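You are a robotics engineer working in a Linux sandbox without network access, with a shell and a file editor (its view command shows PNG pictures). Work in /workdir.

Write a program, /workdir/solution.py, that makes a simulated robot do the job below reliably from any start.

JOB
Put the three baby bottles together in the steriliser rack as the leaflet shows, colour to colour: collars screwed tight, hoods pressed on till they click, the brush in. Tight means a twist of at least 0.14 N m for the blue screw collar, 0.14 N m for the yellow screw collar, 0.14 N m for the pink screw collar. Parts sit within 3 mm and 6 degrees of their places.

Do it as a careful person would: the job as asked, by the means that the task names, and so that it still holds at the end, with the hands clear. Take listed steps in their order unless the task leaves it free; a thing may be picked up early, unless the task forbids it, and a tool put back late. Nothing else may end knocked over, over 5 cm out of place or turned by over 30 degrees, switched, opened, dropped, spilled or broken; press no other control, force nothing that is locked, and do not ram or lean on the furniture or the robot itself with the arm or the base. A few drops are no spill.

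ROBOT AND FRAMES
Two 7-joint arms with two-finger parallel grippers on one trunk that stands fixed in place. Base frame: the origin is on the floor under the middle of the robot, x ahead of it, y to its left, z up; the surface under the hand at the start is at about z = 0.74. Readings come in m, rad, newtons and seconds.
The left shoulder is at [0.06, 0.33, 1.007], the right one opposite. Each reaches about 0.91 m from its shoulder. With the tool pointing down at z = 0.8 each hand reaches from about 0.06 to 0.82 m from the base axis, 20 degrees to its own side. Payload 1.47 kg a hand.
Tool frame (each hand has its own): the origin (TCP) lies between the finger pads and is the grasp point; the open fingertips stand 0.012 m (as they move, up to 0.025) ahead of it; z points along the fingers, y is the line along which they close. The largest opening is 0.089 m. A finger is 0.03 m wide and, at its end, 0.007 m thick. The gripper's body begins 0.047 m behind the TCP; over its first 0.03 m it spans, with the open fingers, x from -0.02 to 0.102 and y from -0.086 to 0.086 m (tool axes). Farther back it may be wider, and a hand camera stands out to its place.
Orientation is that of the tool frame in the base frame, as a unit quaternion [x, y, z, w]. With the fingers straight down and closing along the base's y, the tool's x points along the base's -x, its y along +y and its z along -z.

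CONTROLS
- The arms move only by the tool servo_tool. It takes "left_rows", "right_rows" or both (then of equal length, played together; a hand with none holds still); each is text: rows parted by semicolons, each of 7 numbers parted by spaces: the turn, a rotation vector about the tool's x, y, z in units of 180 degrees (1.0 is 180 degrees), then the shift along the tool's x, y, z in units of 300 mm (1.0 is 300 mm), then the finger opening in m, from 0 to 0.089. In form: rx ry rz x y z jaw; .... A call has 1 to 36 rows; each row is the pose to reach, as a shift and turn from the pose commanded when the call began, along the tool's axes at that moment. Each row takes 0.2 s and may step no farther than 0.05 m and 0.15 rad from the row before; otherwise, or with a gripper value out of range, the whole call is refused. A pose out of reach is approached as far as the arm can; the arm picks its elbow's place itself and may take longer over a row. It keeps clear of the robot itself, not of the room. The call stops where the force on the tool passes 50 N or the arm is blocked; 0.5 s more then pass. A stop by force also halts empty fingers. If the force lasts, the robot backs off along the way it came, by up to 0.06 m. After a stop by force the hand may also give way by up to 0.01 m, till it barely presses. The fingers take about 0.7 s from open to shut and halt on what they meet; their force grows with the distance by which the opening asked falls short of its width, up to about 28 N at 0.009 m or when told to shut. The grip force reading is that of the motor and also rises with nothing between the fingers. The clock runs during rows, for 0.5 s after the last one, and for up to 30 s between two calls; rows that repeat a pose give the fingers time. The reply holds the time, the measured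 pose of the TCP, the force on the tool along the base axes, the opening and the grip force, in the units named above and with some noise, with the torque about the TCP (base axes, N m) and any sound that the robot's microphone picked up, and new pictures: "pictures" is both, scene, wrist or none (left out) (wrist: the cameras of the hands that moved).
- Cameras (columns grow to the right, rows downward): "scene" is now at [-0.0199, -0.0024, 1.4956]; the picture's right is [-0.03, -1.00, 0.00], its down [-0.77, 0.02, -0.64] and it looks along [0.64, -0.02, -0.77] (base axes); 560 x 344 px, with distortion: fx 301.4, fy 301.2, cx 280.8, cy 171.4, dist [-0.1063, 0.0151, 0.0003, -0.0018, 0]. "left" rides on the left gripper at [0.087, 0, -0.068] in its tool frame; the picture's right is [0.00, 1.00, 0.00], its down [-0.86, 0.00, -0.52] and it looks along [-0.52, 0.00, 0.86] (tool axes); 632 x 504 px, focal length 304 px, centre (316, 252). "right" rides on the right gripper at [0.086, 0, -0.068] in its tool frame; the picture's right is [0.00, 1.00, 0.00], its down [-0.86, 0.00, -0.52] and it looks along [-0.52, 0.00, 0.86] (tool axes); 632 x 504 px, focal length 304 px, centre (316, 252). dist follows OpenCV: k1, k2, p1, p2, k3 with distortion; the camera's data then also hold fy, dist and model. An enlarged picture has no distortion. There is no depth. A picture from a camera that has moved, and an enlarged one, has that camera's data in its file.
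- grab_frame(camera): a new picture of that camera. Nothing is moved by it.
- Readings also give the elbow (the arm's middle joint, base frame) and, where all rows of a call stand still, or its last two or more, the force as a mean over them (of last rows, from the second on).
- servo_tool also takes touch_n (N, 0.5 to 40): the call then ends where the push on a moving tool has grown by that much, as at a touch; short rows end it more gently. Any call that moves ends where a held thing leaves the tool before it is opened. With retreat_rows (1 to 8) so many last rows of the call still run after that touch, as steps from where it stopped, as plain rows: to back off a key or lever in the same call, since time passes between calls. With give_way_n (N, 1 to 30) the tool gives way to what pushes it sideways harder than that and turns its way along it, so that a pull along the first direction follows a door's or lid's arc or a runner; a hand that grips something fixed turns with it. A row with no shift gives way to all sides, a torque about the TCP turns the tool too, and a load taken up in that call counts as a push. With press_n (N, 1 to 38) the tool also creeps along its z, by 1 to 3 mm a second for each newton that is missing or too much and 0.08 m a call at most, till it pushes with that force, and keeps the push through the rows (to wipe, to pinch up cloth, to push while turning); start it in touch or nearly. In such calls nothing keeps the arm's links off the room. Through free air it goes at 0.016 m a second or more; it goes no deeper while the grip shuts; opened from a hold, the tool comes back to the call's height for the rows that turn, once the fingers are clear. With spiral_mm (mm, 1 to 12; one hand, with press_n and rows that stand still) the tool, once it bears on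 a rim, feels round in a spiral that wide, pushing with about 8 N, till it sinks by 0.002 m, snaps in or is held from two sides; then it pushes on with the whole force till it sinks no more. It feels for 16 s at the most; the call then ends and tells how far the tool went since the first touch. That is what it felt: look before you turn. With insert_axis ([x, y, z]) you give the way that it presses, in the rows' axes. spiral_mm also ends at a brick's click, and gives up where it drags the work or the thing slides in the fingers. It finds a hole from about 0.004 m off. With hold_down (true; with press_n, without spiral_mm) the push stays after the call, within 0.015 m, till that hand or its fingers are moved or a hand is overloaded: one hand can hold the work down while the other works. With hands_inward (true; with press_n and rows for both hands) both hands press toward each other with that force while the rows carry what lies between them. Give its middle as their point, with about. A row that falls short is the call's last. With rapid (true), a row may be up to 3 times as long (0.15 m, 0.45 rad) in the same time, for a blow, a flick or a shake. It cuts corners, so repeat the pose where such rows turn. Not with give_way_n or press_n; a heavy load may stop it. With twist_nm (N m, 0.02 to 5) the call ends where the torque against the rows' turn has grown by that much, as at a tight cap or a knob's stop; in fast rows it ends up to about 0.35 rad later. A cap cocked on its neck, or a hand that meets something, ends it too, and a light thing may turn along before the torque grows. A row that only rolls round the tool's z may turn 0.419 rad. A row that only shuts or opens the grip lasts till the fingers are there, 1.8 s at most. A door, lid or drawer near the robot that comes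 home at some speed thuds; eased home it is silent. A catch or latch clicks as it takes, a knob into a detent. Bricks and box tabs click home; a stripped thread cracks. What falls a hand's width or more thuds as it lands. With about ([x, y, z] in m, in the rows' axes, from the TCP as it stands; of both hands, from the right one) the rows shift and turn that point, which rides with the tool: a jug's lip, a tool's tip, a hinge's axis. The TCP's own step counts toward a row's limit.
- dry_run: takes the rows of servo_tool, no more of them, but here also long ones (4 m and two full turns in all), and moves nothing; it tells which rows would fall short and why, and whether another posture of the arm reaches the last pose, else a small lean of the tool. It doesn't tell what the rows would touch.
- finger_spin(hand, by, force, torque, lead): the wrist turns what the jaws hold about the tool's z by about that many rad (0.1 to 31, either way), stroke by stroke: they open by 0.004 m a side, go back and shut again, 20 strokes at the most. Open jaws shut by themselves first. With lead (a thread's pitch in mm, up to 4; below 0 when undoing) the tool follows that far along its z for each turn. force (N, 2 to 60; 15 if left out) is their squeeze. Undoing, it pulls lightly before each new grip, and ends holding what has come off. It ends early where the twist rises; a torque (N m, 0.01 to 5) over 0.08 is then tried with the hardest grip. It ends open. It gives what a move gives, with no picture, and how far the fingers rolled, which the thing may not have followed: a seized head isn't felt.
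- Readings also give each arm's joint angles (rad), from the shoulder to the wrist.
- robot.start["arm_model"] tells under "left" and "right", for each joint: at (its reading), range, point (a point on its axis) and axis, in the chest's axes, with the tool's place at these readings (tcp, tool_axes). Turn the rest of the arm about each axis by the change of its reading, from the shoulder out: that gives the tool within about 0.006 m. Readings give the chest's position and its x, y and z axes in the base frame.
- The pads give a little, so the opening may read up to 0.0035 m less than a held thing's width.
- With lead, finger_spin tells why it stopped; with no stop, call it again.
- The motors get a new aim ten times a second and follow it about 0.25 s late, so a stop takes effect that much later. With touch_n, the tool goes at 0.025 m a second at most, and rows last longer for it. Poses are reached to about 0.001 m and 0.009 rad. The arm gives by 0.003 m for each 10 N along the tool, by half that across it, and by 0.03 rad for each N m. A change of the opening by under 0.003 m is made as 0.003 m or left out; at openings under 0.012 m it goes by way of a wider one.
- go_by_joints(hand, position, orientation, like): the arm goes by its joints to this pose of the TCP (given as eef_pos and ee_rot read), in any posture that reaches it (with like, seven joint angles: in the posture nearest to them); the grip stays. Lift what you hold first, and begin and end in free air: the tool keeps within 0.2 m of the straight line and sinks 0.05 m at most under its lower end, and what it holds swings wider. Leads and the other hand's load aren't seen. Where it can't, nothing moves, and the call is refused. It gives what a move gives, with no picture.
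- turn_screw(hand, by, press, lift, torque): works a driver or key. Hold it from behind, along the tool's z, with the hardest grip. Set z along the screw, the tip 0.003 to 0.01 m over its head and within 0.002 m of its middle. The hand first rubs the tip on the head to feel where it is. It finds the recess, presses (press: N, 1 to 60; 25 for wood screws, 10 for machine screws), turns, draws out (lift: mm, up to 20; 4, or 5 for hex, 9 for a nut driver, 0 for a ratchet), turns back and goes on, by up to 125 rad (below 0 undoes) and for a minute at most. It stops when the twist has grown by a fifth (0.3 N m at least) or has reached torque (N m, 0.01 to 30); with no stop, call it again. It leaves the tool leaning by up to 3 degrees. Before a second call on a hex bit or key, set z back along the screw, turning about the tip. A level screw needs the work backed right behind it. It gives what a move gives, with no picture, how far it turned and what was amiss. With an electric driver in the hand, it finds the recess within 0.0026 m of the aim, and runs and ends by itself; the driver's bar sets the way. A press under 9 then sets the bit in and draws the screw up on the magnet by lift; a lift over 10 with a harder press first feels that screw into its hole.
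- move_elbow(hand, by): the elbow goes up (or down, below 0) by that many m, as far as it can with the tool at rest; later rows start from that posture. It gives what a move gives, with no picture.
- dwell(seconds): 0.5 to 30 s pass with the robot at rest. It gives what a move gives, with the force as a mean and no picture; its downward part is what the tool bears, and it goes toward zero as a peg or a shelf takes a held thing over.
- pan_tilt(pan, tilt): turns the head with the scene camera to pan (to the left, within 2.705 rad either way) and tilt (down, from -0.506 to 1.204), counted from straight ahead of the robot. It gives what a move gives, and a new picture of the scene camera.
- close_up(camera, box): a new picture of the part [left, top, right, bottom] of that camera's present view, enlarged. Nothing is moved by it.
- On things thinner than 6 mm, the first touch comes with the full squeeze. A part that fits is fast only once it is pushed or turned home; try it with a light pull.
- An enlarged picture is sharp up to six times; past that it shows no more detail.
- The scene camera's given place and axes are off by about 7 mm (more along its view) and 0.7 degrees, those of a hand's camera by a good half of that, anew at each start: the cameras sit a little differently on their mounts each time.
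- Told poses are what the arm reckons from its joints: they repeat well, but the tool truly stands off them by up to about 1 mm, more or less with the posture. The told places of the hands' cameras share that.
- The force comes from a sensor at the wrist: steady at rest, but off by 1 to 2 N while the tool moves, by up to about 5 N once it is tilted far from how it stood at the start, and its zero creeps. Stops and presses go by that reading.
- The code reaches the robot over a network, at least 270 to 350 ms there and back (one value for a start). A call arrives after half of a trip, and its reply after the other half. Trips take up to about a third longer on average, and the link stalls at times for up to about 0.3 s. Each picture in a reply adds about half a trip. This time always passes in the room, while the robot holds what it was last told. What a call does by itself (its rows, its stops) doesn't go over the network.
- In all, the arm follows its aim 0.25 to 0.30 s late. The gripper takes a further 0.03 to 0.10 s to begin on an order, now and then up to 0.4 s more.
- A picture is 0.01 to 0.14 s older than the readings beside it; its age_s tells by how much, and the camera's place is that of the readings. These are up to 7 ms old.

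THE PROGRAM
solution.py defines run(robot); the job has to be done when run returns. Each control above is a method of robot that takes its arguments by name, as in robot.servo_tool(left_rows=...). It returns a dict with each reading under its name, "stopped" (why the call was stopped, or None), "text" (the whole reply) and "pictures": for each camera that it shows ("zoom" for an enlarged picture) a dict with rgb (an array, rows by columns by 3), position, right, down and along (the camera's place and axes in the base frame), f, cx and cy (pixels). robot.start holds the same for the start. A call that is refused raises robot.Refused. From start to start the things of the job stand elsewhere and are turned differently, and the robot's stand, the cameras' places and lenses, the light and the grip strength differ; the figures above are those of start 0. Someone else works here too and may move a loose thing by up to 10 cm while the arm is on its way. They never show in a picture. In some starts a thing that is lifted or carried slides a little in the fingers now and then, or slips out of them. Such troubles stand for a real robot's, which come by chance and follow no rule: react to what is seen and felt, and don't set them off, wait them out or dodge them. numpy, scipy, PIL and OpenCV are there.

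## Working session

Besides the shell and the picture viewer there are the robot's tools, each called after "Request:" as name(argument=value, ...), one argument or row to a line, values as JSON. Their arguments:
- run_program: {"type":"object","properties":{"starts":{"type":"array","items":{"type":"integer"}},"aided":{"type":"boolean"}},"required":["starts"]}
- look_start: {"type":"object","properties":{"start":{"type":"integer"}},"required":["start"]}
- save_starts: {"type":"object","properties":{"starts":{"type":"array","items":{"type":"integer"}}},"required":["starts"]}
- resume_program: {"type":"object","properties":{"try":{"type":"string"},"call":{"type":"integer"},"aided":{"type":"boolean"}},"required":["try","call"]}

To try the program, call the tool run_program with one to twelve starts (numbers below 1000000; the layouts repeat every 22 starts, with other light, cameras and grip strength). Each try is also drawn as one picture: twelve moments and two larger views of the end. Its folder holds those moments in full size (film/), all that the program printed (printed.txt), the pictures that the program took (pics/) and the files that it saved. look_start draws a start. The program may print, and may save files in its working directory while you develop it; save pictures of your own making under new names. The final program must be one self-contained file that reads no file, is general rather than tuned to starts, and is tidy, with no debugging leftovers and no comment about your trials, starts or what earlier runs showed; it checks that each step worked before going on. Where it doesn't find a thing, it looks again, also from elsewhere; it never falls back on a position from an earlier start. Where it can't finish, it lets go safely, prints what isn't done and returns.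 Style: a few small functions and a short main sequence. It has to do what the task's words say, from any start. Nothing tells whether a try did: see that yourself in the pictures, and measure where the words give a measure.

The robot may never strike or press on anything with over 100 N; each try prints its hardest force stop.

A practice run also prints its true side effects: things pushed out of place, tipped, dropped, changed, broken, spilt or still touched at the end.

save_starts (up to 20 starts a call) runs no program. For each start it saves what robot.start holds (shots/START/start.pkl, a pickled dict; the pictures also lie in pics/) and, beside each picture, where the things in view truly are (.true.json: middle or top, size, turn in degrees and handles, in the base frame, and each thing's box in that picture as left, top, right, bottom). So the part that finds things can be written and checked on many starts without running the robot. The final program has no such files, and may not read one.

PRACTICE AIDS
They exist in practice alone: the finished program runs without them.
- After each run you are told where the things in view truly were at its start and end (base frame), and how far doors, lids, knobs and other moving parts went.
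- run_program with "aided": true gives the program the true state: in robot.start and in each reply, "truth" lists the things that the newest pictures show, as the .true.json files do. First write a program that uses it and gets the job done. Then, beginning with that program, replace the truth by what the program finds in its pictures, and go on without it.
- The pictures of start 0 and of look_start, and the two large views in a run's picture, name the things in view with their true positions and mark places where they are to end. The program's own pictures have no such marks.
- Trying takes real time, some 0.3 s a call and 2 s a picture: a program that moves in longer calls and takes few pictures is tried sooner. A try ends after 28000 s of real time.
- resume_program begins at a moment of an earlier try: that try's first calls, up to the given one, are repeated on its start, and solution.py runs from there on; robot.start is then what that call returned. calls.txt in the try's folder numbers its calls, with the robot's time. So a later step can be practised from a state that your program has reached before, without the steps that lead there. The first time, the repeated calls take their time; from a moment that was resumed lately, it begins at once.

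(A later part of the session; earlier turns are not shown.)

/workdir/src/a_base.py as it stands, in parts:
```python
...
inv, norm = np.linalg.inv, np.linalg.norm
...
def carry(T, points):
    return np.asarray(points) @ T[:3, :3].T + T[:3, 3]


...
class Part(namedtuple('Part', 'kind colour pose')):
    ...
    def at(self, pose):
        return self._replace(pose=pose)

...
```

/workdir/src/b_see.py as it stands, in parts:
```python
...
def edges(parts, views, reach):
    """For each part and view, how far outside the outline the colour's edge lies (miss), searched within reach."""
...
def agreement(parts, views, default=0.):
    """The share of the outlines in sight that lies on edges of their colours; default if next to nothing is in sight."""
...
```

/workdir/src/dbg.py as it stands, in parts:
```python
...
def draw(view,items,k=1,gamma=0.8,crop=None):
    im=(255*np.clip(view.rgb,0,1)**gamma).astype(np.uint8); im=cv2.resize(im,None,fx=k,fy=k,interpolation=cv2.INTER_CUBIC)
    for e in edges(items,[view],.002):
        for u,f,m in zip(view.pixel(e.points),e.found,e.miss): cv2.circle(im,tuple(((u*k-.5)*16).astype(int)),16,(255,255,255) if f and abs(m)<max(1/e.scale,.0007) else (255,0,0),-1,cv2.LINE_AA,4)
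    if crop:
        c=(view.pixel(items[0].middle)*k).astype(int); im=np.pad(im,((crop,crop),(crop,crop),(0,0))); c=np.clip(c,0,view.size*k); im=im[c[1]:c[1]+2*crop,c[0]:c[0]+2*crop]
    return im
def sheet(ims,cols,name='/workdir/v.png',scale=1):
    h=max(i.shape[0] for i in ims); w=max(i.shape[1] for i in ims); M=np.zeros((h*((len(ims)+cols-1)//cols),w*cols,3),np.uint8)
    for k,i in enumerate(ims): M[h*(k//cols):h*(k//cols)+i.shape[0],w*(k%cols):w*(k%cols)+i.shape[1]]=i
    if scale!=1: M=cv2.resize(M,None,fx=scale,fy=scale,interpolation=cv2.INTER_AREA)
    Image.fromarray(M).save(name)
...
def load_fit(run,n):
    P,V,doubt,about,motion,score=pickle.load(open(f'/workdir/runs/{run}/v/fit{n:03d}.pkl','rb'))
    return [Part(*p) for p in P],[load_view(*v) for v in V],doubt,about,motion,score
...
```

Request:
run_program(
  starts=[81,85,79,88,69,70,71,73,74,83,86,87],
  aided=true,
)

```text
start 81: the program ran to its end; ended at 1485 s after 489 calls; force stops 0; side effects: none; picture: runs/055_start81/film.png
truly, at the start (base frame, m): blue baby bottle middle [0.7, -0.232, 0.808], turned -78.0 degrees; vent tube middle [0.601, 0.55, 0.76], turned -51.0 degrees; rubber teat middle [0.772, 0.506, 0.773], turned 94.0 degrees; yellow baby bottle middle [0.647, 0.434, 0.808], turned 92.0 degrees; vent tube middle [0.719, 0.166, 0.766], turned 135.0 degrees; rubber teat middle [0.504, 0.572, 0.767], turned -145.0 degrees; pink baby bottle middle [0.731, -0.074, 0.808], turned -118.0 degrees; vent tube middle [0.629, 0.336, 0.766], turned 175.0 degrees; rubber teat middle [0.672, 0.538, 0.773], turned -166.0 degrees; teat brush middle [0.678, 0.019, 0.808], turned 172.0 degrees; blue screw collar middle [0.546, -0.176, 0.766], turned -175.0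 degrees; blue bottle hood middle [0.446, 0.18, 0.77], turned -107.0 degrees; yellow screw collar middle [0.542, -0.263, 0.762], turned 108.0 degrees; yellow bottle hood middle [0.443, -0.152, 0.769], turned 131.0 degrees; pink screw collar middle [0.447, -0.058, 0.763], turned -101.0 degrees; pink bottle hood middle [0.563, 0.428, 0.773], turned 77.0 degrees
truly, at the end (base frame, m): blue baby bottle middle [0.544, 0.248, 0.816], turned -41.0 degrees; yellow baby bottle middle [0.544, 0.153, 0.816], turned 49.0 degrees; pink baby bottle middle [0.544, 0.058, 0.816], turned -105.0 degrees; teat brush middle [0.605, 0.106, 0.816], turned -170.0 degrees; blue screw collar middle [0.544, 0.248, 0.874], turned -151.0 degrees; blue bottle hood middle [0.544, 0.248, 0.904], turned -66.0 degrees; yellow screw collar middle [0.544, 0.153, 0.874], turned -146.0 degrees; yellow bottle hood middle [0.544, 0.153, 0.904], turned 88.0 degrees; pink screw collar middle [0.544, 0.058, 0.874], turned -57.0 degrees; pink bottle hood middle [0.544, 0.058, 0.904], turned 43.0 degrees
('teat', 'pink'): the teat is not where it was
('screwing', 'yellow'): the blue hood had to be moved first
('hood', 'yellow'): the part does not sit in its place
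Not done: nothing
real 2294 s, sim 1484.8 s

start 85: the program ran to its end; ended at 372 s after 115 calls; force stops 0; side effects: none; picture: runs/055_start85/film.png
truly, at the start (base frame, m): blue baby bottle middle [0.814, -0.209, 0.796], turned 87.0 degrees; vent tube middle [0.655, 0.382, 0.766], turned 161.0 degrees; rubber teat middle [0.713, 0.234, 0.773], turned 15.0 degrees; yellow baby bottle middle [0.685, 0.07, 0.808], turned -161.0 degrees; vent tube middle [0.753, 0.501, 0.754], turned 162.0 degrees; rubber teat middle [0.482, 0.467, 0.768], turned -64.0 degrees; pink baby bottle middle [0.729, -0.107, 0.808], turned -74.0 degrees; vent tube middle [0.47, 0.377, 0.762], turned -86.0 degrees; rubber teat middle [0.545, 0.336, 0.773], turned 127.0 degrees; teat brush middle [0.681, -0.032, 0.808], turned -128.0 degrees; blue screw collar middle [0.535, -0.14, 0.766], turned 62.0 degrees; blue bottle hood middle [0.378, 0.303, 0.761], turned 20.0 degrees; yellow screw collar middle [0.598, -0.306, 0.766], turned 177.0 degrees; yellow bottle hood middle [0.614, -0.194, 0.773], turned 178.0 degrees; pink screw collar middle [0.444, -0.014, 0.762], turned 136.0 degrees; pink bottle hood middle [0.729, 0.351, 0.773], turned 176.0 degrees
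truly, at the end (base frame, m): blue baby bottle middle [0.814, -0.209, 0.796], turned 87.0 degrees; vent tube middle [0.655, 0.382, 0.766], turned 161.0 degrees; rubber teat middle [0.713, 0.234, 0.773], turned 15.0 degrees; yellow baby bottle middle [0.544, 0.053, 0.816], turned -174.0 degrees; vent tube middle [0.753, 0.501, 0.754], turned 162.0 degrees; rubber teat middle [0.482, 0.467, 0.768], turned -64.0 degrees; pink baby bottle middle [0.543, -0.042, 0.816], turned -60.0 degrees; vent tube middle [0.47, 0.377, 0.762], turned -86.0 degrees; rubber teat middle [0.545, 0.336, 0.773], turned 127.0 degrees; teat brush middle [0.606, 0.006, 0.816], turned -118.0 degrees; blue screw collar middle [0.535, -0.14, 0.766], turned 62.0 degrees; blue bottle hood middle [0.378, 0.303, 0.761], turned 20.0 degrees; yellow screw collar middle [0.598, -0.306, 0.766], turned 177.0 degrees; yellow bottle hood middle [0.614, -0.194, 0.773], turned 178.0 degrees; pink screw collar middle [0.444, -0.014, 0.762], turned 136.0 degrees; pink bottle hood middle [0.729, 0.351, 0.773], turned 176.0 degrees
('bottle', 'blue'): the blue bottle is not where it was
('bottle', 'blue'): the blue bottle is not where it was
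('bottle', 'blue'): the blue bottle is not where it was
('bottle', 'blue'): the blue bottle is not where it was
('bottle', 'blue'): the blue bottle is not where it was
Not done: bottle (blue), vent (yellow), vent (pink), vent (blue), teat (yellow), teat (pink), teat (blue), collar (yellow), collar (pink), collar (blue), screwing (yellow), screwing (pink), screwing (blue), hood (yellow), hood (pink), hood (blue), pressing (yellow), pressing (pink), pressing (blue)
real 565 s, sim 372.3 s

start 79: the program ran to its end; ended at 1557 s after 500 calls; force stops 0; side effects: none; picture: runs/055_start79/film.png
truly, at the start (base frame, m): blue baby bottle middle [0.681, -0.145, 0.808], turned -167.0 degrees; vent tube middle [0.727, 0.208, 0.766], turned 25.0 degrees; yellow baby bottle middle [0.705, 0.129, 0.808], turned -87.0 degrees; vent tube middle [0.633, 0.176, 0.766], turned 92.0 degrees; rubber teat middle [0.577, 0.233, 0.773], turned -161.0 degrees; pink baby bottle middle [0.861, -0.3, 0.768], turned -90.0 degrees; vent tube middle [0.504, 0.237, 0.766], turned 90.0 degrees; rubber teat middle [0.675, 0.36, 0.773], turned 134.0 degrees; teat brush middle [0.756, -0.203, 0.808], turned -5.0 degrees; blue screw collar middle [0.446, -0.09, 0.763], turned 59.0 degrees; blue bottle hood middle [0.442, -0.001, 0.769], turned 154.0 degrees; yellow screw collar middle [0.579, -0.212, 0.766], turned 154.0 degrees; yellow bottle hood middle [0.488, -0.251, 0.773], turned -149.0 degrees; pink screw collar middle [0.674, 0.06, 0.766], turned -89.0 degrees; pink bottle hood middle [0.542, 0.374, 0.773], turned -62.0 degrees; steriliser rack middle [0.565, 0.003, 0.77], turned -90.0 degrees
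truly, at the end (base frame, m): blue baby bottle middle [0.545, 0.099, 0.816], turned -152.0 degrees; yellow baby bottle middle [0.544, 0.004, 0.816], turned -118.0 degrees; pink baby bottle middle [0.544, -0.091, 0.816], turned 8.0 degrees; teat brush middle [0.605, -0.044, 0.816], turned 16.0 degrees; blue screw collar middle [0.545, 0.099, 0.874], turned 78.0 degrees; blue bottle hood middle [0.545, 0.099, 0.904], turned -68.0 degrees; yellow screw collar middle [0.544, 0.004, 0.874], turned 179.0 degrees; yellow bottle hood middle [0.544, 0.004, 0.904], turned -114.0 degrees; pink screw collar middle [0.544, -0.091, 0.874], turned -96.0 degrees; pink bottle hood middle [0.544, -0.091, 0.904], turned -64.0 degrees
('bottle', 'pink'): the pink bottle had to be moved first
('teat', 'yellow'): the teat is not where it was
('teat', 'yellow'): the teat had to be moved first
('screwing', 'yellow'): the blue hood had to be moved first
Not done: nothing
real 2282 s, sim 1557.0 s

start 88: the program ran to its end; ended at 1362 s after 445 calls; force stops 0; side effects: none; picture: runs/055_start88/film.png
truly, at the start (base frame, m): blue baby bottle middle [0.625, -0.441, 0.768], turned 180.0 degrees; vent tube middle [0.739, 0.248, 0.766], turned 45.0 degrees; rubber teat middle [0.577, 0.398, 0.773], turned -179.0 degrees; yellow baby bottle middle [0.667, 0.245, 0.808], turned 89.0 degrees; vent tube middle [0.448, 0.022, 0.777], turned -136.0 degrees; rubber teat middle [0.655, 0.392, 0.773], turned 11.0 degrees; pink baby bottle middle [0.757, -0.279, 0.808], turned -118.0 degrees; vent tube middle [0.782, 0.475, 0.754], turned -56.0 degrees; rubber teat middle [0.464, 0.316, 0.773], turned 25.0 degrees; teat brush middle [0.643, -0.157, 0.808],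 turned -163.0 degrees; blue screw collar middle [0.462, -0.157, 0.766], turned 25.0 degrees; blue bottle hood middle [0.679, 0.161, 0.773], turned -109.0 degrees; yellow screw collar middle [0.493, -0.361, 0.762], turned 17.0 degrees; yellow bottle hood middle [0.602, -0.222, 0.773], turned 67.0 degrees; pink screw collar middle [0.448, -0.265, 0.764], turned 138.0 degrees; pink bottle hood middle [0.552, 0.326, 0.773], turned -2.0 degrees
truly, at the end (base frame, m): blue baby bottle middle [0.546, 0.15, 0.816], turned -31.0 degrees; yellow baby bottle middle [0.545, 0.054, 0.816], turned 58.0 degrees; pink baby bottle middle [0.544, -0.041, 0.816], turned -87.0 degrees; teat brush middle [0.607, 0.007, 0.816], turned -141.0 degrees; blue screw collar middle [0.546, 0.15, 0.874], turned 56.0 degrees; blue bottle hood middle [0.546, 0.15, 0.904], turned -105.0 degrees; yellow screw collar middle [0.545, 0.054, 0.874], turned 66.0 degrees; yellow bottle hood middle [0.545, 0.054, 0.904], turned 98.0 degrees; pink screw collar middle [0.544, -0.041, 0.874], turned 124.0 degrees; pink bottle hood middle [0.544, -0.041, 0.904], turned -30.0 degrees
('collar', 'yellow'): the yellow collar is not where it was
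Not done: nothing
real 2145 s, sim 1361.7 s

start 69: the program ran to its end; ended at 1297 s after 426 calls; force stops 0; side effects: none; picture: runs/055_start69/film.png
truly, at the start (base frame, m): blue baby bottle middle [0.741, -0.156, 0.808], turned 77.0 degrees; vent tube middle [0.539, 0.443, 0.759], turned -166.0 degrees; rubber teat middle [0.638, 0.422, 0.773], turned -146.0 degrees; yellow baby bottle middle [0.603, 0.336, 0.808], turned -108.0 degrees; vent tube middle [0.549, 0.256, 0.766], turned 152.0 degrees; rubber teat middle [0.464, 0.214, 0.773], turned 76.0 degrees; pink baby bottle middle [0.751, -0.275, 0.808], turned 178.0 degrees; vent tube middle [0.466, 0.123, 0.759], turned -72.0 degrees; rubber teat middle [0.443, 0.032, 0.768], turned 138.0 degrees; teat brush middle [0.737, -0.333, 0.808], turned 10.0 degrees; blue screw collar middle [0.451, -0.268, 0.765], turned 135.0 degrees; blue bottle hood middle [0.693, 0.167, 0.773], turned -7.0 degrees; yellow screw collar middle [0.467, -0.136, 0.766], turned -54.0 degrees; yellow bottle hood middle [0.745, 0.038, 0.773], turned 117.0 degrees; pink screw collar middle [0.621, -0.233, 0.766], turned -114.0 degrees; pink bottle hood middle [0.72, 0.371, 0.773], turned -10.0 degrees
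truly, at the end (base frame, m): blue baby bottle middle [0.544, 0.148, 0.816], turned 104.0 degrees; yellow baby bottle middle [0.544, 0.054, 0.816], turned -143.0 degrees; pink baby bottle middle [0.544, -0.041, 0.816], turned -155.0 degrees; teat brush middle [0.606, 0.007, 0.816], turned -5.0 degrees; blue screw collar middle [0.544, 0.148, 0.874], turned -54.0 degrees; blue bottle hood middle [0.544, 0.148, 0.904], turned -5.0 degrees; yellow screw collar middle [0.544, 0.054, 0.874], turned -34.0 degrees; yellow bottle hood middle [0.544, 0.054, 0.904], turned 125.0 degrees; pink screw collar middle [0.544, -0.041, 0.874], turned -99.0 degrees; pink bottle hood middle [0.544, -0.041, 0.904], turned -42.0 degrees
Not done: nothing
real 2092 s, sim 1297.0 s

start 70: the program ran to its end; ended at 1319 s after 432 calls; force stops 0; side effects: none; picture: runs/055_start70/film.png
truly, at the start (base frame, m): blue baby bottle middle [0.728, -0.152, 0.808], turned 83.0 degrees; vent tube middle [0.538, 0.366, 0.766], turned 66.0 degrees; rubber teat middle [0.647, 0.366, 0.773], turned -4.0 degrees; yellow baby bottle middle [0.77, 0.381, 0.808], turned 27.0 degrees; vent tube middle [0.701, 0.216, 0.766], turned -113.0 degrees; rubber teat middle [0.439, 0.199, 0.767], turned 24.0 degrees; pink baby bottle middle [0.657, -0.302, 0.808], turned 123.0 degrees; vent tube middle [0.736, -0.041, 0.766], turned -128.0 degrees; rubber teat middle [0.465, -0.039, 0.773], turned 18.0 degrees; teat brush middle [0.736, -0.367, 0.808], turned -15.0 degrees; blue screw collar middle [0.539, -0.226, 0.766], turned -157.0 degrees; blue bottle hood middle [0.589, 0.283, 0.773], turned -50.0 degrees; yellow screw collar middle [0.571, -0.361, 0.766], turned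 23.0 degrees; yellow bottle hood middle [0.613, -0.175, 0.773], turned 93.0 degrees; pink screw collar middle [0.445, -0.234, 0.763], turned 2.0 degrees; pink bottle hood middle [0.691, 0.295, 0.773], turned 11.0 degrees
truly, at the end (base frame, m): blue baby bottle middle [0.544, 0.098, 0.816], turned 113.0 degrees; yellow baby bottle middle [0.544, 0.003, 0.816], turned -20.0 degrees; pink baby bottle middle [0.544, -0.091, 0.816], turned 156.0 degrees; vent tube middle [0.543, 0.003, 0.851], turned -56.0 degrees; teat brush middle [0.605, -0.044, 0.816], turned 19.0 degrees; blue screw collar middle [0.544, 0.098, 0.874], turned -132.0 degrees; blue bottle hood middle [0.544, 0.098, 0.904], turned -66.0 degrees; yellow screw collar middle [0.544, 0.003, 0.874], turned 61.0 degrees; yellow bottle hood middle [0.544, 0.003, 0.904], turned 112.0 degrees; pink screw collar middle [0.544, -0.091, 0.874], turned 8.0 degrees; pink bottle hood middle [0.544, -0.091, 0.904], turned -21.0 degrees
Not done: nothing
real 2121 s, sim 1318.8 s

start 71: the program ran to its end; ended at 1432 s after 466 calls; force stops 0; side effects: none; picture: runs/055_start71/film.png
truly, at the start (base frame, m): blue baby bottle middle [0.711, -0.199, 0.808], turned 6.0 degrees; vent tube middle [0.53, 0.341, 0.766], turned 96.0 degrees; rubber teat middle [0.557, 0.274, 0.773], turned 3.0 degrees; yellow baby bottle middle [0.754, 0.32, 0.808], turned -170.0 degrees; vent tube middle [0.669, 0.352, 0.76], turned 17.0 degrees; rubber teat middle [0.438, 0.31, 0.767], turned 92.0 degrees; pink baby bottle middle [0.82, -0.32, 0.796], turned -58.0 degrees; vent tube middle [0.463, 0.207, 0.766], turned 4.0 degrees; rubber teat middle [0.606, 0.129, 0.773], turned -1.0 degrees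; teat brush middle [0.755, -0.281, 0.808], turned -175.0 degrees; blue screw collar middle [0.554, -0.341, 0.766], turned 175.0 degrees; blue bottle hood middle [0.643, 0.217, 0.773], turned -165.0 degrees; yellow screw collar middle [0.445, -0.379, 0.763], turned -68.0 degrees; yellow bottle hood middle [0.634, -0.406, 0.773], turned 46.0 degrees; pink screw collar middle [0.446, -0.274, 0.763], turned -88.0 degrees; pink bottle hood middle [0.725, 0.065, 0.773], turned 9.0 degrees
truly, at the end (base frame, m): blue baby bottle middle [0.545, 0.049, 0.816], turned 24.0 degrees; vent tube middle [0.544, -0.141, 0.851], turned 72.0 degrees; yellow baby bottle middle [0.545, -0.046, 0.816], turned 149.0 degrees; pink baby bottle middle [0.544, -0.141, 0.816], turned -50.0 degrees; teat brush middle [0.606, -0.093, 0.816], turned -145.0 degrees; blue screw collar middle [0.545, 0.049, 0.874], turned -147.0 degrees; blue bottle hood middle [0.545, 0.049, 0.904], turned -173.0 degrees; yellow screw collar middle [0.545, -0.046, 0.874], turned -1.0 degrees; yellow bottle hood middle [0.545, -0.046, 0.904], turned 83.0 degrees; pink screw collar middle [0.544, -0.141, 0.874], turned 13.0 degrees; pink bottle hood middle [0.544, -0.141, 0.904], turned -14.0 degrees
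('vent', 'pink'): the part does not sit in its place
('collar', 'yellow'): the yellow collar is not where it was
Not done: nothing
real 2235 s, sim 1431.8 s

start 73: the program ran to its end; ended at 1405 s after 448 calls; force stops 0; side effects: none; picture: runs/055_start73/film.png
truly, at the start (base frame, m): blue baby bottle middle [0.727, -0.112, 0.808], turned -14.0 degrees; vent tube middle [0.706, 0.464, 0.766], turned 96.0 degrees; rubber teat middle [0.491, 0.338, 0.773], turned -165.0 degrees; yellow baby bottle middle [0.693, 0.088, 0.808], turned 15.0 degrees; vent tube middle [0.642, 0.311, 0.766], turned 127.0 degrees; rubber teat middle [0.569, 0.275, 0.773], turned 83.0 degrees; pink baby bottle middle [0.697, -0.246, 0.808], turned 79.0 degrees; vent tube middle [0.451, 0.074, 0.777], turned -28.0 degrees; rubber teat middle [0.681, 0.381, 0.773], turned 15.0 degrees; teat brush middle [0.723, 0.023, 0.808], turned 90.0 degrees; blue screw collar middle [0.469, -0.133, 0.766], turned 142.0 degrees; blue bottle hood middle [0.759, 0.384, 0.773], turned 32.0 degrees; yellow screw collar middle [0.516, -0.263, 0.766], turned 84.0 degrees; yellow bottle hood middle [0.609, -0.294, 0.773], turned 117.0 degrees; pink screw collar middle [0.608, -0.092, 0.766], turned 90.0 degrees; pink bottle hood middle [0.442, 0.19, 0.769], turned -2.0 degrees
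truly, at the end (base frame, m): blue baby bottle middle [0.545, 0.198, 0.816], turned 16.0 degrees; yellow baby bottle middle [0.545, 0.103, 0.816], turned 1.0 degrees; pink baby bottle middle [0.545, 0.008, 0.816], turned 113.0 degrees; teat brush middle [0.607, 0.056, 0.816], turned 103.0 degrees; blue screw collar middle [0.545, 0.198, 0.874], turned 170.0 degrees; blue bottle hood middle [0.545, 0.198, 0.904], turned 24.0 degrees; yellow screw collar middle [0.545, 0.103, 0.874], turned 110.0 degrees; yellow bottle hood middle [0.545, 0.103, 0.904], turned 127.0 degrees; pink screw collar middle [0.545, 0.008, 0.874], turned 100.0 degrees; pink bottle hood middle [0.545, 0.008, 0.904], turned -78.0 degrees
('screwing', 'blue'): the pink hood had to be moved first
Not done: nothing
real 2168 s, sim 1404.6 s

start 74: the program ran to its end; ended at 1361 s after 450 calls; force stops 0; side effects: none; picture: runs/055_start74/film.png
truly, at the start (base frame, m): blue baby bottle middle [0.745, -0.152, 0.808], turned -18.0 degrees; vent tube middle [0.452, 0.393, 0.754], turned -119.0 degrees; rubber teat middle [0.676, 0.32, 0.773], turned -75.0 degrees; yellow baby bottle middle [0.678, 0.246, 0.808], turned 156.0 degrees; vent tube middle [0.745, 0.371, 0.766], turned -122.0 degrees; rubber teat middle [0.713, 0.119, 0.773], turned 9.0 degrees; pink baby bottle middle [0.758, -0.375, 0.808], turned 26.0 degrees; vent tube middle [0.748, 0.28, 0.766], turned 95.0 degrees; rubber teat middle [0.515, -0.033, 0.773], turned -88.0 degrees; teat brush middle [0.822, -0.241, 0.808], turned 100.0 degrees; blue screw collar middle [0.5, -0.256, 0.764], turned -72.0 degrees; blue bottle hood middle [0.789, 0.158, 0.773], turned 117.0 degrees; yellow screw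 collar middle [0.629, -0.369, 0.766], turned -121.0 degrees; yellow bottle hood middle [0.661, -0.246, 0.773], turned 24.0 degrees; pink screw collar middle [0.784, -0.023, 0.766], turned -146.0 degrees; pink bottle hood middle [0.573, 0.314, 0.773], turned -80.0 degrees
truly, at the end (base frame, m): blue baby bottle middle [0.594, 0.098, 0.816], turned 8.0 degrees; yellow baby bottle middle [0.594, 0.003, 0.816], turned 129.0 degrees; pink baby bottle middle [0.594, -0.092, 0.816], turned 43.0 degrees; teat brush middle [0.656, -0.044, 0.816], turned 133.0 degrees; blue screw collar middle [0.594, 0.098, 0.874], turned 59.0 degrees; blue bottle hood middle [0.594, 0.098, 0.904], turned 116.0 degrees; yellow screw collar middle [0.594, 0.003, 0.874], turned -87.0 degrees; yellow bottle hood middle [0.594, 0.003, 0.904], turned 81.0 degrees; pink screw collar middle [0.594, -0.092, 0.874], turned -86.0 degrees; pink bottle hood middle [0.594, -0.092, 0.904], turned -44.0 degrees
('hood', 'yellow'): the yellow hood is not where it was
Not done: nothing
real 2160 s, sim 1360.9 s

start 83: the program ran to its end; ended at 1304 s after 434 calls; force stops 0; side effects: none; picture: runs/055_start83/film.png
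truly, at the start (base frame, m): blue baby bottle middle [0.769, -0.265, 0.808], turned -141.0 degrees; vent tube middle [0.482, 0.514, 0.777], turned -157.0 degrees; rubber teat middle [0.731, 0.494, 0.773], turned 48.0 degrees; yellow baby bottle middle [0.723, 0.293, 0.808], turned -90.0 degrees; vent tube middle [0.606, 0.495, 0.761], turned -6.0 degrees; rubber teat middle [0.549, 0.279, 0.773], turned -54.0 degrees; pink baby bottle middle [0.757, -0.159, 0.808], turned 1.0 degrees; vent tube middle [0.667, 0.283, 0.766], turned -106.0 degrees; rubber teat middle [0.44, 0.303, 0.767], turned 136.0 degrees; teat brush middle [0.687, 0.015, 0.808], turned -85.0 degrees; blue screw collar middle [0.623, -0.187, 0.766], turned 38.0 degrees; blue bottle hood middle [0.613, 0.331, 0.773], turned -144.0 degrees; yellow screw collar middle [0.483, -0.307, 0.764], turned 7.0 degrees; yellow bottle hood middle [0.563, -0.089, 0.773], turned -139.0 degrees; pink screw collar middle [0.446, -0.025, 0.763], turned -111.0 degrees; pink bottle hood middle [0.675, 0.375, 0.773], turned 104.0 degrees
truly, at the end (base frame, m): blue baby bottle middle [0.544, 0.198, 0.816], turned -92.0 degrees; yellow baby bottle middle [0.545, 0.103, 0.816], turned -122.0 degrees; vent tube middle [0.544, 0.008, 0.851], turned 86.0 degrees; pink baby bottle middle [0.545, 0.008, 0.816], turned 17.0 degrees; teat brush middle [0.606, 0.056, 0.816], turned -72.0 degrees; blue screw collar middle [0.544, 0.198, 0.874], turned 61.0 degrees; blue bottle hood middle [0.544, 0.198, 0.904], turned -151.0 degrees; yellow screw collar middle [0.545, 0.103, 0.874], turned 110.0 degrees; yellow bottle hood middle [0.545, 0.103, 0.904], turned -111.0 degrees; pink screw collar middle [0.545, 0.008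, 0.874], turned -47.0 degrees; pink bottle hood middle [0.545, 0.008, 0.904], turned 80.0 degrees
Not done: nothing
real 2085 s, sim 1303.6 s

start 86: the program ran to its end; ended at 1316 s after 432 calls; force stops 0; side effects: none; picture: runs/055_start86/film.png
truly, at the start (base frame, m): blue baby bottle middle [0.694, -0.04, 0.808], turned 155.0 degrees; vent tube middle [0.714, 0.415, 0.766], turned -167.0 degrees; rubber teat middle [0.797, 0.381, 0.767], turned -90.0 degrees; yellow baby bottle middle [0.69, 0.274, 0.808], turned -8.0 degrees; vent tube middle [0.639, 0.406, 0.766], turned -104.0 degrees; rubber teat middle [0.47, 0.23, 0.773], turned 158.0 degrees; pink baby bottle middle [0.647, -0.163, 0.808], turned -111.0 degrees; vent tube middle [0.425, -0.022, 0.754], turned -114.0 degrees; rubber teat middle [0.523, 0.468, 0.768], turned 163.0 degrees; teat brush middle [0.771, -0.322, 0.808], turned -13.0 degrees; blue screw collar middle [0.501, -0.238, 0.766], turned -74.0 degrees; blue bottle hood middle [0.69, 0.181, 0.773], turned 166.0 degrees; yellow screw collar middle [0.547, -0.36, 0.763], turned -170.0 degrees; yellow bottle hood middle [0.689, 0.043, 0.773], turned -166.0 degrees; pink screw collar middle [0.493, -0.135, 0.766], turned -33.0 degrees; pink bottle hood middle [0.545, 0.238, 0.773], turned 143.0 degrees
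truly, at the end (base frame, m): blue baby bottle middle [0.544, 0.148, 0.816], turned 168.0 degrees; vent tube middle [0.544, -0.042, 0.851], turned 107.0 degrees; yellow baby bottle middle [0.544, 0.053, 0.816], turned -48.0 degrees; pink baby bottle middle [0.544, -0.042, 0.816], turned -92.0 degrees; teat brush middle [0.605, 0.006, 0.816], turned 26.0 degrees; blue screw collar middle [0.544, 0.148, 0.874], turned -52.0 degrees; blue bottle hood middle [0.544, 0.148, 0.904], turned 168.0 degrees; yellow screw collar middle [0.544, 0.053, 0.874], turned -64.0 degrees; yellow bottle hood middle [0.544, 0.053, 0.904], turned -157.0 degrees; pink screw collar middle [0.544, -0.042, 0.874], turned -13.0 degrees; pink bottle hood middle [0.544, -0.042, 0.904], turned 144.0 degrees
Not done: nothing
real 2085 s, sim 1315.4 s

start 87: the program ran to its end; ended at 1269 s after 431 calls; force stops 0; side effects: none; picture: runs/055_start87/film.png
truly, at the start (base frame, m): blue baby bottle middle [0.686, -0.207, 0.808], turned -104.0 degrees; vent tube middle [0.693, 0.313, 0.766], turned 9.0 degrees; rubber teat middle [0.453, 0.359, 0.767], turned 17.0 degrees; yellow baby bottle middle [0.719, 0.102, 0.808], turned -123.0 degrees; vent tube middle [0.467, 0.244, 0.759], turned -87.0 degrees; rubber teat middle [0.681, 0.238, 0.773], turned 49.0 degrees; pink baby bottle middle [0.743, -0.366, 0.808], turned -103.0 degrees; vent tube middle [0.425, 0.097, 0.758], turned 122.0 degrees; rubber teat middle [0.573, 0.168, 0.773], turned 67.0 degrees; teat brush middle [0.757, -0.136, 0.808], turned 28.0 degrees; blue screw collar middle [0.497, -0.323, 0.766], turned 13.0 degrees; blue bottle hood middle [0.768, 0.323, 0.773], turned 141.0 degrees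; yellow screw collar middle [0.485, -0.428, 0.766], turned 25.0 degrees; yellow bottle hood middle [0.615, -0.433, 0.773], turned -102.0 degrees; pink screw collar middle [0.705, -0.028, 0.766], turned -40.0 degrees; pink bottle hood middle [0.776, 0.236, 0.773], turned -163.0 degrees
truly, at the end (base frame, m): blue baby bottle middle [0.544, 0.048, 0.816], turned -95.0 degrees; vent tube middle [0.545, -0.047, 0.851], turned -37.0 degrees; yellow baby bottle middle [0.544, -0.047, 0.816], turned -150.0 degrees; pink baby bottle middle [0.544, -0.142, 0.816], turned -81.0 degrees; teat brush middle [0.605, -0.095, 0.816], turned 43.0 degrees; blue screw collar middle [0.544, 0.048, 0.874], turned 49.0 degrees; blue bottle hood middle [0.544, 0.048, 0.904], turned 118.0 degrees; yellow screw collar middle [0.544, -0.047, 0.874], turned 61.0 degrees; yellow bottle hood middle [0.544, -0.047, 0.904], turned -50.0 degrees; pink screw collar middle [0.544, -0.142, 0.874], turned -54.0 degrees; pink bottle hood middle [0.544, -0.142, 0.904], turned 174.0 degrees
Not done: nothing
real 2137 s, sim 1268.3 s
```

```bash
cd /workdir; ./t3 055_start85 40 115 170 | head -70; grep -A16 "survey" runs/055_start85/trace.txt | grep "survey\|bottle"
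```

```text
#40 {r2} p=[0.7071,-0.1116,0.9478] F=[0.2,0.1,0.6] w=0.0651 
#41 {pic,r3,T6} p=[0.7165,-0.1103,0.8734] F=[0.5,0.0,0.7] w=0.0651 
 fit36 pink bottle n=2 was=0.65 score=0.66 d=[0. 0. 0.] rot=0.0 err=[ 0.1 0.5 -0.3] tilt 0.0/0
#42 {r2,T6} p=[0.7271,-0.1075,0.8302] F=[0.1,0.0,0.9] w=0.0648 
#43 {r1} p=[0.7271,-0.1074,0.8305] F=[0.2,-0.2,0.9] w=0.0539 
#44 {pic,r4} p=[0.7274,-0.107,0.8801] F=[0.4,0.1,-0.1] w=0.0539 
 fit37 held pink bottle n=1 was=0.79 score=0.82 d=[-0. -0.3 0.2] rot=0.1 err=[ 0.5 0.6 -0.2] tilt 0.1/0
 way right cost=0.1 w=0.055 slant=15 tilt=15 p=[ 0.5415 -0.0427 0.8383]
#45 {r3} p=[0.6927,-0.1188,0.9811] F=[0.2,0.1,0.4] w=0.0539 
#46 go_by {right} p=[0.5311,-0.0492,0.98] F=[0.5,0.3,0.1] w=0.0539 
#47 {pic,r2} p=[0.5312,-0.0494,0.9497] F=[0.1,0.3,0.3] w=0.0539 
 fit41 held pink bottle n=1 was=0.76 score=0.76 d=[0.1 0.1 0.5] rot=0.1 err=[ 0. -0.1 0.9] tilt 0.2/0
 fit45 yellow bottle n=1 was=0.70 score=0.72 d=[ 0.4 -0.6 1.2] rot=0.0 err=[-0.5 -1.1 1.2] tilt 0.0/0
#48 {pic,r3,T6} p=[0.5419,-0.0436,0.8759] F=[0.3,-0.2,0.2] w=0.0539 
 fit46 held pink bottle n=1 was=0.82 score=0.82 d=[ 0.1 -0. 0. ] rot=0.1 err=[0.7 0.7 0.6] tilt 0.1/0
 fit50 yellow bottle n=2 was=0.63 score=0.68 d=[-0. 0.3 0.6] rot=0.0 err=[-0.5 -0.8 0.6] tilt 0.0/0
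#49 {r1,T6} p=[0.5419,-0.0435,0.8758] F=[0.4,-0.2,0.1] w=0.0539 
#50 {r25,T6} p=[0.5417,-0.0426,0.8385] F=[0.4,0.2,0.3] w=0.0539 stopped in row 25: TOUCH
#51 {r1} p=[0.5416,-0.0426,0.8385] F=[0.4,0.0,0.4] w=0.0651 
#52 {pic,r7} p=[0.524,-0.0529,0.956] F=[0.6,0.0,0.3] w=0.0651 
 fit51 pink bottle n=1 was=0.00 score=0.00 d=[0. 0. 0.] rot=0.0 err=[0.6 0.2 0. ] tilt 0.0/0
 fit52 pink bottle n=1 was=0.00 score=0.00 d=[0. 0. 0.] rot=0.0 err=[0.6 0.2 0. ] tilt 0.0/0
 == bottle blue #52
 way right cost=0.5 w=0.055 slant=15 tilt=15 p=[ 0.8128 -0.2095 0.8184]
#53 go_by {right} p=[0.7711,-0.1332,0.9351] F=[0.1,0.1,0.3] w=0.0651 
#54 {pic,r2} p=[0.7708,-0.1327,0.9354] F=[0.3,0.2,0.5] w=0.0651 
 fit53 blue bottle n=1 was=0.30 score=0.41 d=[-0.3 0.6 -0. ] rot=0.0 err=[ 0.2 0.6 -0.1] tilt 0.0/0
#55 {r2} p=[0.7921,-0.2143,0.9356] F=[0.4,-0.5,0.5] w=0.0651 
#56 {pic,r3,T6} p=[0.8013,-0.2122,0.8624] F=[0.6,0.1,0.5] w=0.0651 
 fit54 blue bottle n=2 was=0.29 score=0.30 d=[-0.2 -0. -0. ] rot=0.0 err=[-0. 0.6 -0.1] tilt 0.0/0
 TROUBLE the blue bottle is not where it was
#57 {r1} p=[0.8012,-0.2122,0.8622] F=[0.5,0.1,0.5] w=0.0752 
#58 {pic,r7} p=[0.7815,-0.2175,0.9792] F=[0.3,-0.2,0.8] w=0.0752 
#59 go_by {right} p=[0.2992,-0.3563,1.0602] F=[0.3,0.0,0.6] w=0.0752 
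 fit55 pink bottle n=4 was=0.59 score=0.75 d=[-1. -0.5 0.7] rot=0.2 err=[-0.2 -0.3 0.7] tilt 0.2/0
 fit56 pink bottle n=4 was=0.59 score=0.75 d=[-1. 0.2 -2. ] rot=1.4 err=[-0.2 0.4 -2. ] tilt 1.4/0
 fit57 yellow bottle n=4 was=0.59 score=0.62 d=[-0. 0.3 -0.9] rot=0.1 err=[-0.8 0.5 -0.9] tilt 0.1/0
 fit58 yellow bottle n=4 was=0.59 score=0.58 d=[-0.9 2.4 -0.8] rot=4.1 err=[-1.6 2.7 -0.8] tilt 4.1/0
 survey #65 rack [0.5432 0.0532 0.76 ] 13 loose; 3 done
 == bottle blue #65
 way right cost=0.7 w=0.055 slant=15 tilt=15 p=[ 0.8126 -0.2086 0.8185]
#66 go_by {left} p=[0.3,0.4639,1.0602] F=[0.2,-0.2,-0.4] w=0.0889 
#67 go_by {right} p=[0.7709,-0.2856,0.9357] F=[0.3,0.5,0.2] w=0.0889 
#68 {pic,r2} p=[0.7708,-0.2854,0.9356] F=[0.4,0.4,0.5] w=0.0648 
 fit59 blue bottle n=1 was=0.49 score=0.55 d=[-0.4 0.3 -0. ] rot=0.0 err=[-0.2 0.3 -0.1] tilt 0.0/0
#69 {r2} p=[0.7923,-0.203,0.9358] F=[0.5,0.1,0.3] w=0.0648 
#70 {pic,r3,T6} p=[0.8006,-0.2058,0.8622] F=[0.8,0.0,0.4] w=0.0648 
 fit60 blue bottle n=2 was=0.39 score=0.39 d=[ 0.1 0. -0. ] rot=0.0 err=[-0.1 0.3 -0.1] tilt 0.0/0
 TROUBLE the blue bottle is not where it was
#71 {r1} p=[0.8005,-0.2047,0.8618] F=[0.7,0.3,0.3] w=0.0749 
#72 {pic,r7} p=[0.7809,-0.1996,0.9795] F=[0.7,0.1,0.2] w=0.0749 
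#73 go_by {right} p=[0.2993,-0.3561,1.0599] F=[0.8,0.2,0.6] w=0.0749 
 fit61 pink bottle n=4 was=0.60 score=0.62 d=[-0.3 -0.5 -0.8] rot=0.3 err=[ 0. 0.1 -0.8] tilt 0.3/0
 fit62 pink bottle n=4 was=0.60 score=0.59 d=[-0.4 -0.9 -0.8] rot=1.1 err=[-0.1 -0.3 -0.8] tilt 1.1/0
 fit63 yellow bottle n=4 was=0.71 score=0.74 d=[-0.1 0.7 0.5] rot=0.0 err=[-0.9 1.3 0.5] tilt 0.0/0
 fit64 yellow bottle n=4 was=0.71 score=0.72 d=[-0.2 0.7 0.4] rot=0.1 err=[-1. 1.3 0.4] tilt 0.1/0
 survey #79 rack [0.5432 0.0536 0.76 ] 13 loose; 3 done
 == bottle blue #79
 way right cost=1.5 w=0.055 slant=15 tilt=15 p=[ 0.8124 -0.2093 0.8185]
#80 go_by {left} p=[0.2999,0.4642,1.0594] F=[0.2,-0.1,-0.4] w=0.0889 
#81 go_by {right} p=[0.7703,-0.1326,0.9354] F=[0.6,0.1,0.1] w=0.0889 
#82 {pic,r2} p=[0.7701,-0.1324,0.9357] F=[0.4,0.1,0.2] w=0.0648 
 fit65 blue bottle n=1 was=0.36 score=0.40 d=[-0.2 0.3 -0. ] rot=0.0 err=[-0. 0.4 -0.1] tilt 0.0/0
#83 {r2} p=[0.7923,-0.2148,0.936] F=[0.3,0.1,0.1] w=0.0648 
#84 {pic,r3,T6} p=[0.8005,-0.2122,0.8615] F=[0.3,-0.1,0.3] w=0.0648 
 fit66 blue bottle n=2 was=0.30 score=0.30 d=[-0. -0. -0.] rot=0.0 err=[-0.1 0.3 -0.1] tilt 0.0/0
 TROUBLE the blue bottle is not where it was
#85 {r1} p=[0.8006,-0.2122,0.8617] F=[0.4,0.0,0.4] w=0.0749 
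#86 {pic,r7} p=[0.7807,-0.2171,0.9793] F=[0.4,0.1,-0.1] w=0.0749 
#87 go_by {right} p=[0.2997,-0.3558,1.0598] F=[0.3,0.0,0.3] w=0.0749 
    survey #6 rack [0.5431 0.0536 0.76  ] 16 loose; 0 done
      yellow bottle [0.6844 0.0708 0.8077] tilt 0
      blue bottle [ 0.8145 -0.209   0.7959] tilt 0
      pink bottle [ 0.7293 -0.1067  0.8077] tilt 0
    survey #65 rack [0.5432 0.0532 0.76  ] 13 loose; 3 done
      blue bottle [ 0.8143 -0.209   0.7959] tilt 0
    == bottle blue #65 t=206.6 real=358
    survey #79 rack [0.5432 0.0536 0.76  ] 13 loose; 3 done
      blue bottle [ 0.8141 -0.2089  0.7959] tilt 0
    == bottle blue #79 t=251.8 real=410
    survey #93 rack [0.5434 0.0531 0.76  ] 13 loose; 3 done
      blue bottle [ 0.8143 -0.2091  0.7959] tilt 0
    == bottle blue #93 t=298.2 real=485
    survey #107 rack [0.5432 0.0533 0.76  ] 13 loose; 3 done
      blue bottle [ 0.8143 -0.2089  0.7959] tilt 0
    == bottle blue #107 t=345.1 real=546
```

```bash
cd /workdir; src/py <<'E'
ims=[]
for n in (53,54,59,60):
    P,V,doubt,about,motion,score=load_fit('055_start85',n)
    ims.append(draw(V[-1],[p.at(motion@p.pose) for p in P]))
    p=P[0].at(motion@P[0].pose)
    print(n,score,[round(agreement([p],[v],1),2) for v in V],[round(sum(e.length.sum() for e in edges([p],[v],.002)),3) for v in V],carry(inv(p.pose),V[-1].eye))
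sheet(ims,2)
E
```

```text
53 0.4139574256659077 [np.float64(0.48)] [np.float64(0.262)] [0.0203 0.0895 0.2783]
54 0.29649285187760255 [np.float64(0.47), np.float64(0.23)] [np.float64(0.262), np.float64(0.197)] [0.051  0.0101 0.2054]
59 0.5500254841573183 [np.float64(0.62)] [np.float64(0.263)] [ 0.0192 -0.0963  0.2784]
60 0.391447332885478 [np.float64(0.62), np.float64(0.24)] [np.float64(0.263), np.float64(0.201)] [ 0.0489 -0.0168  0.205 ]
```

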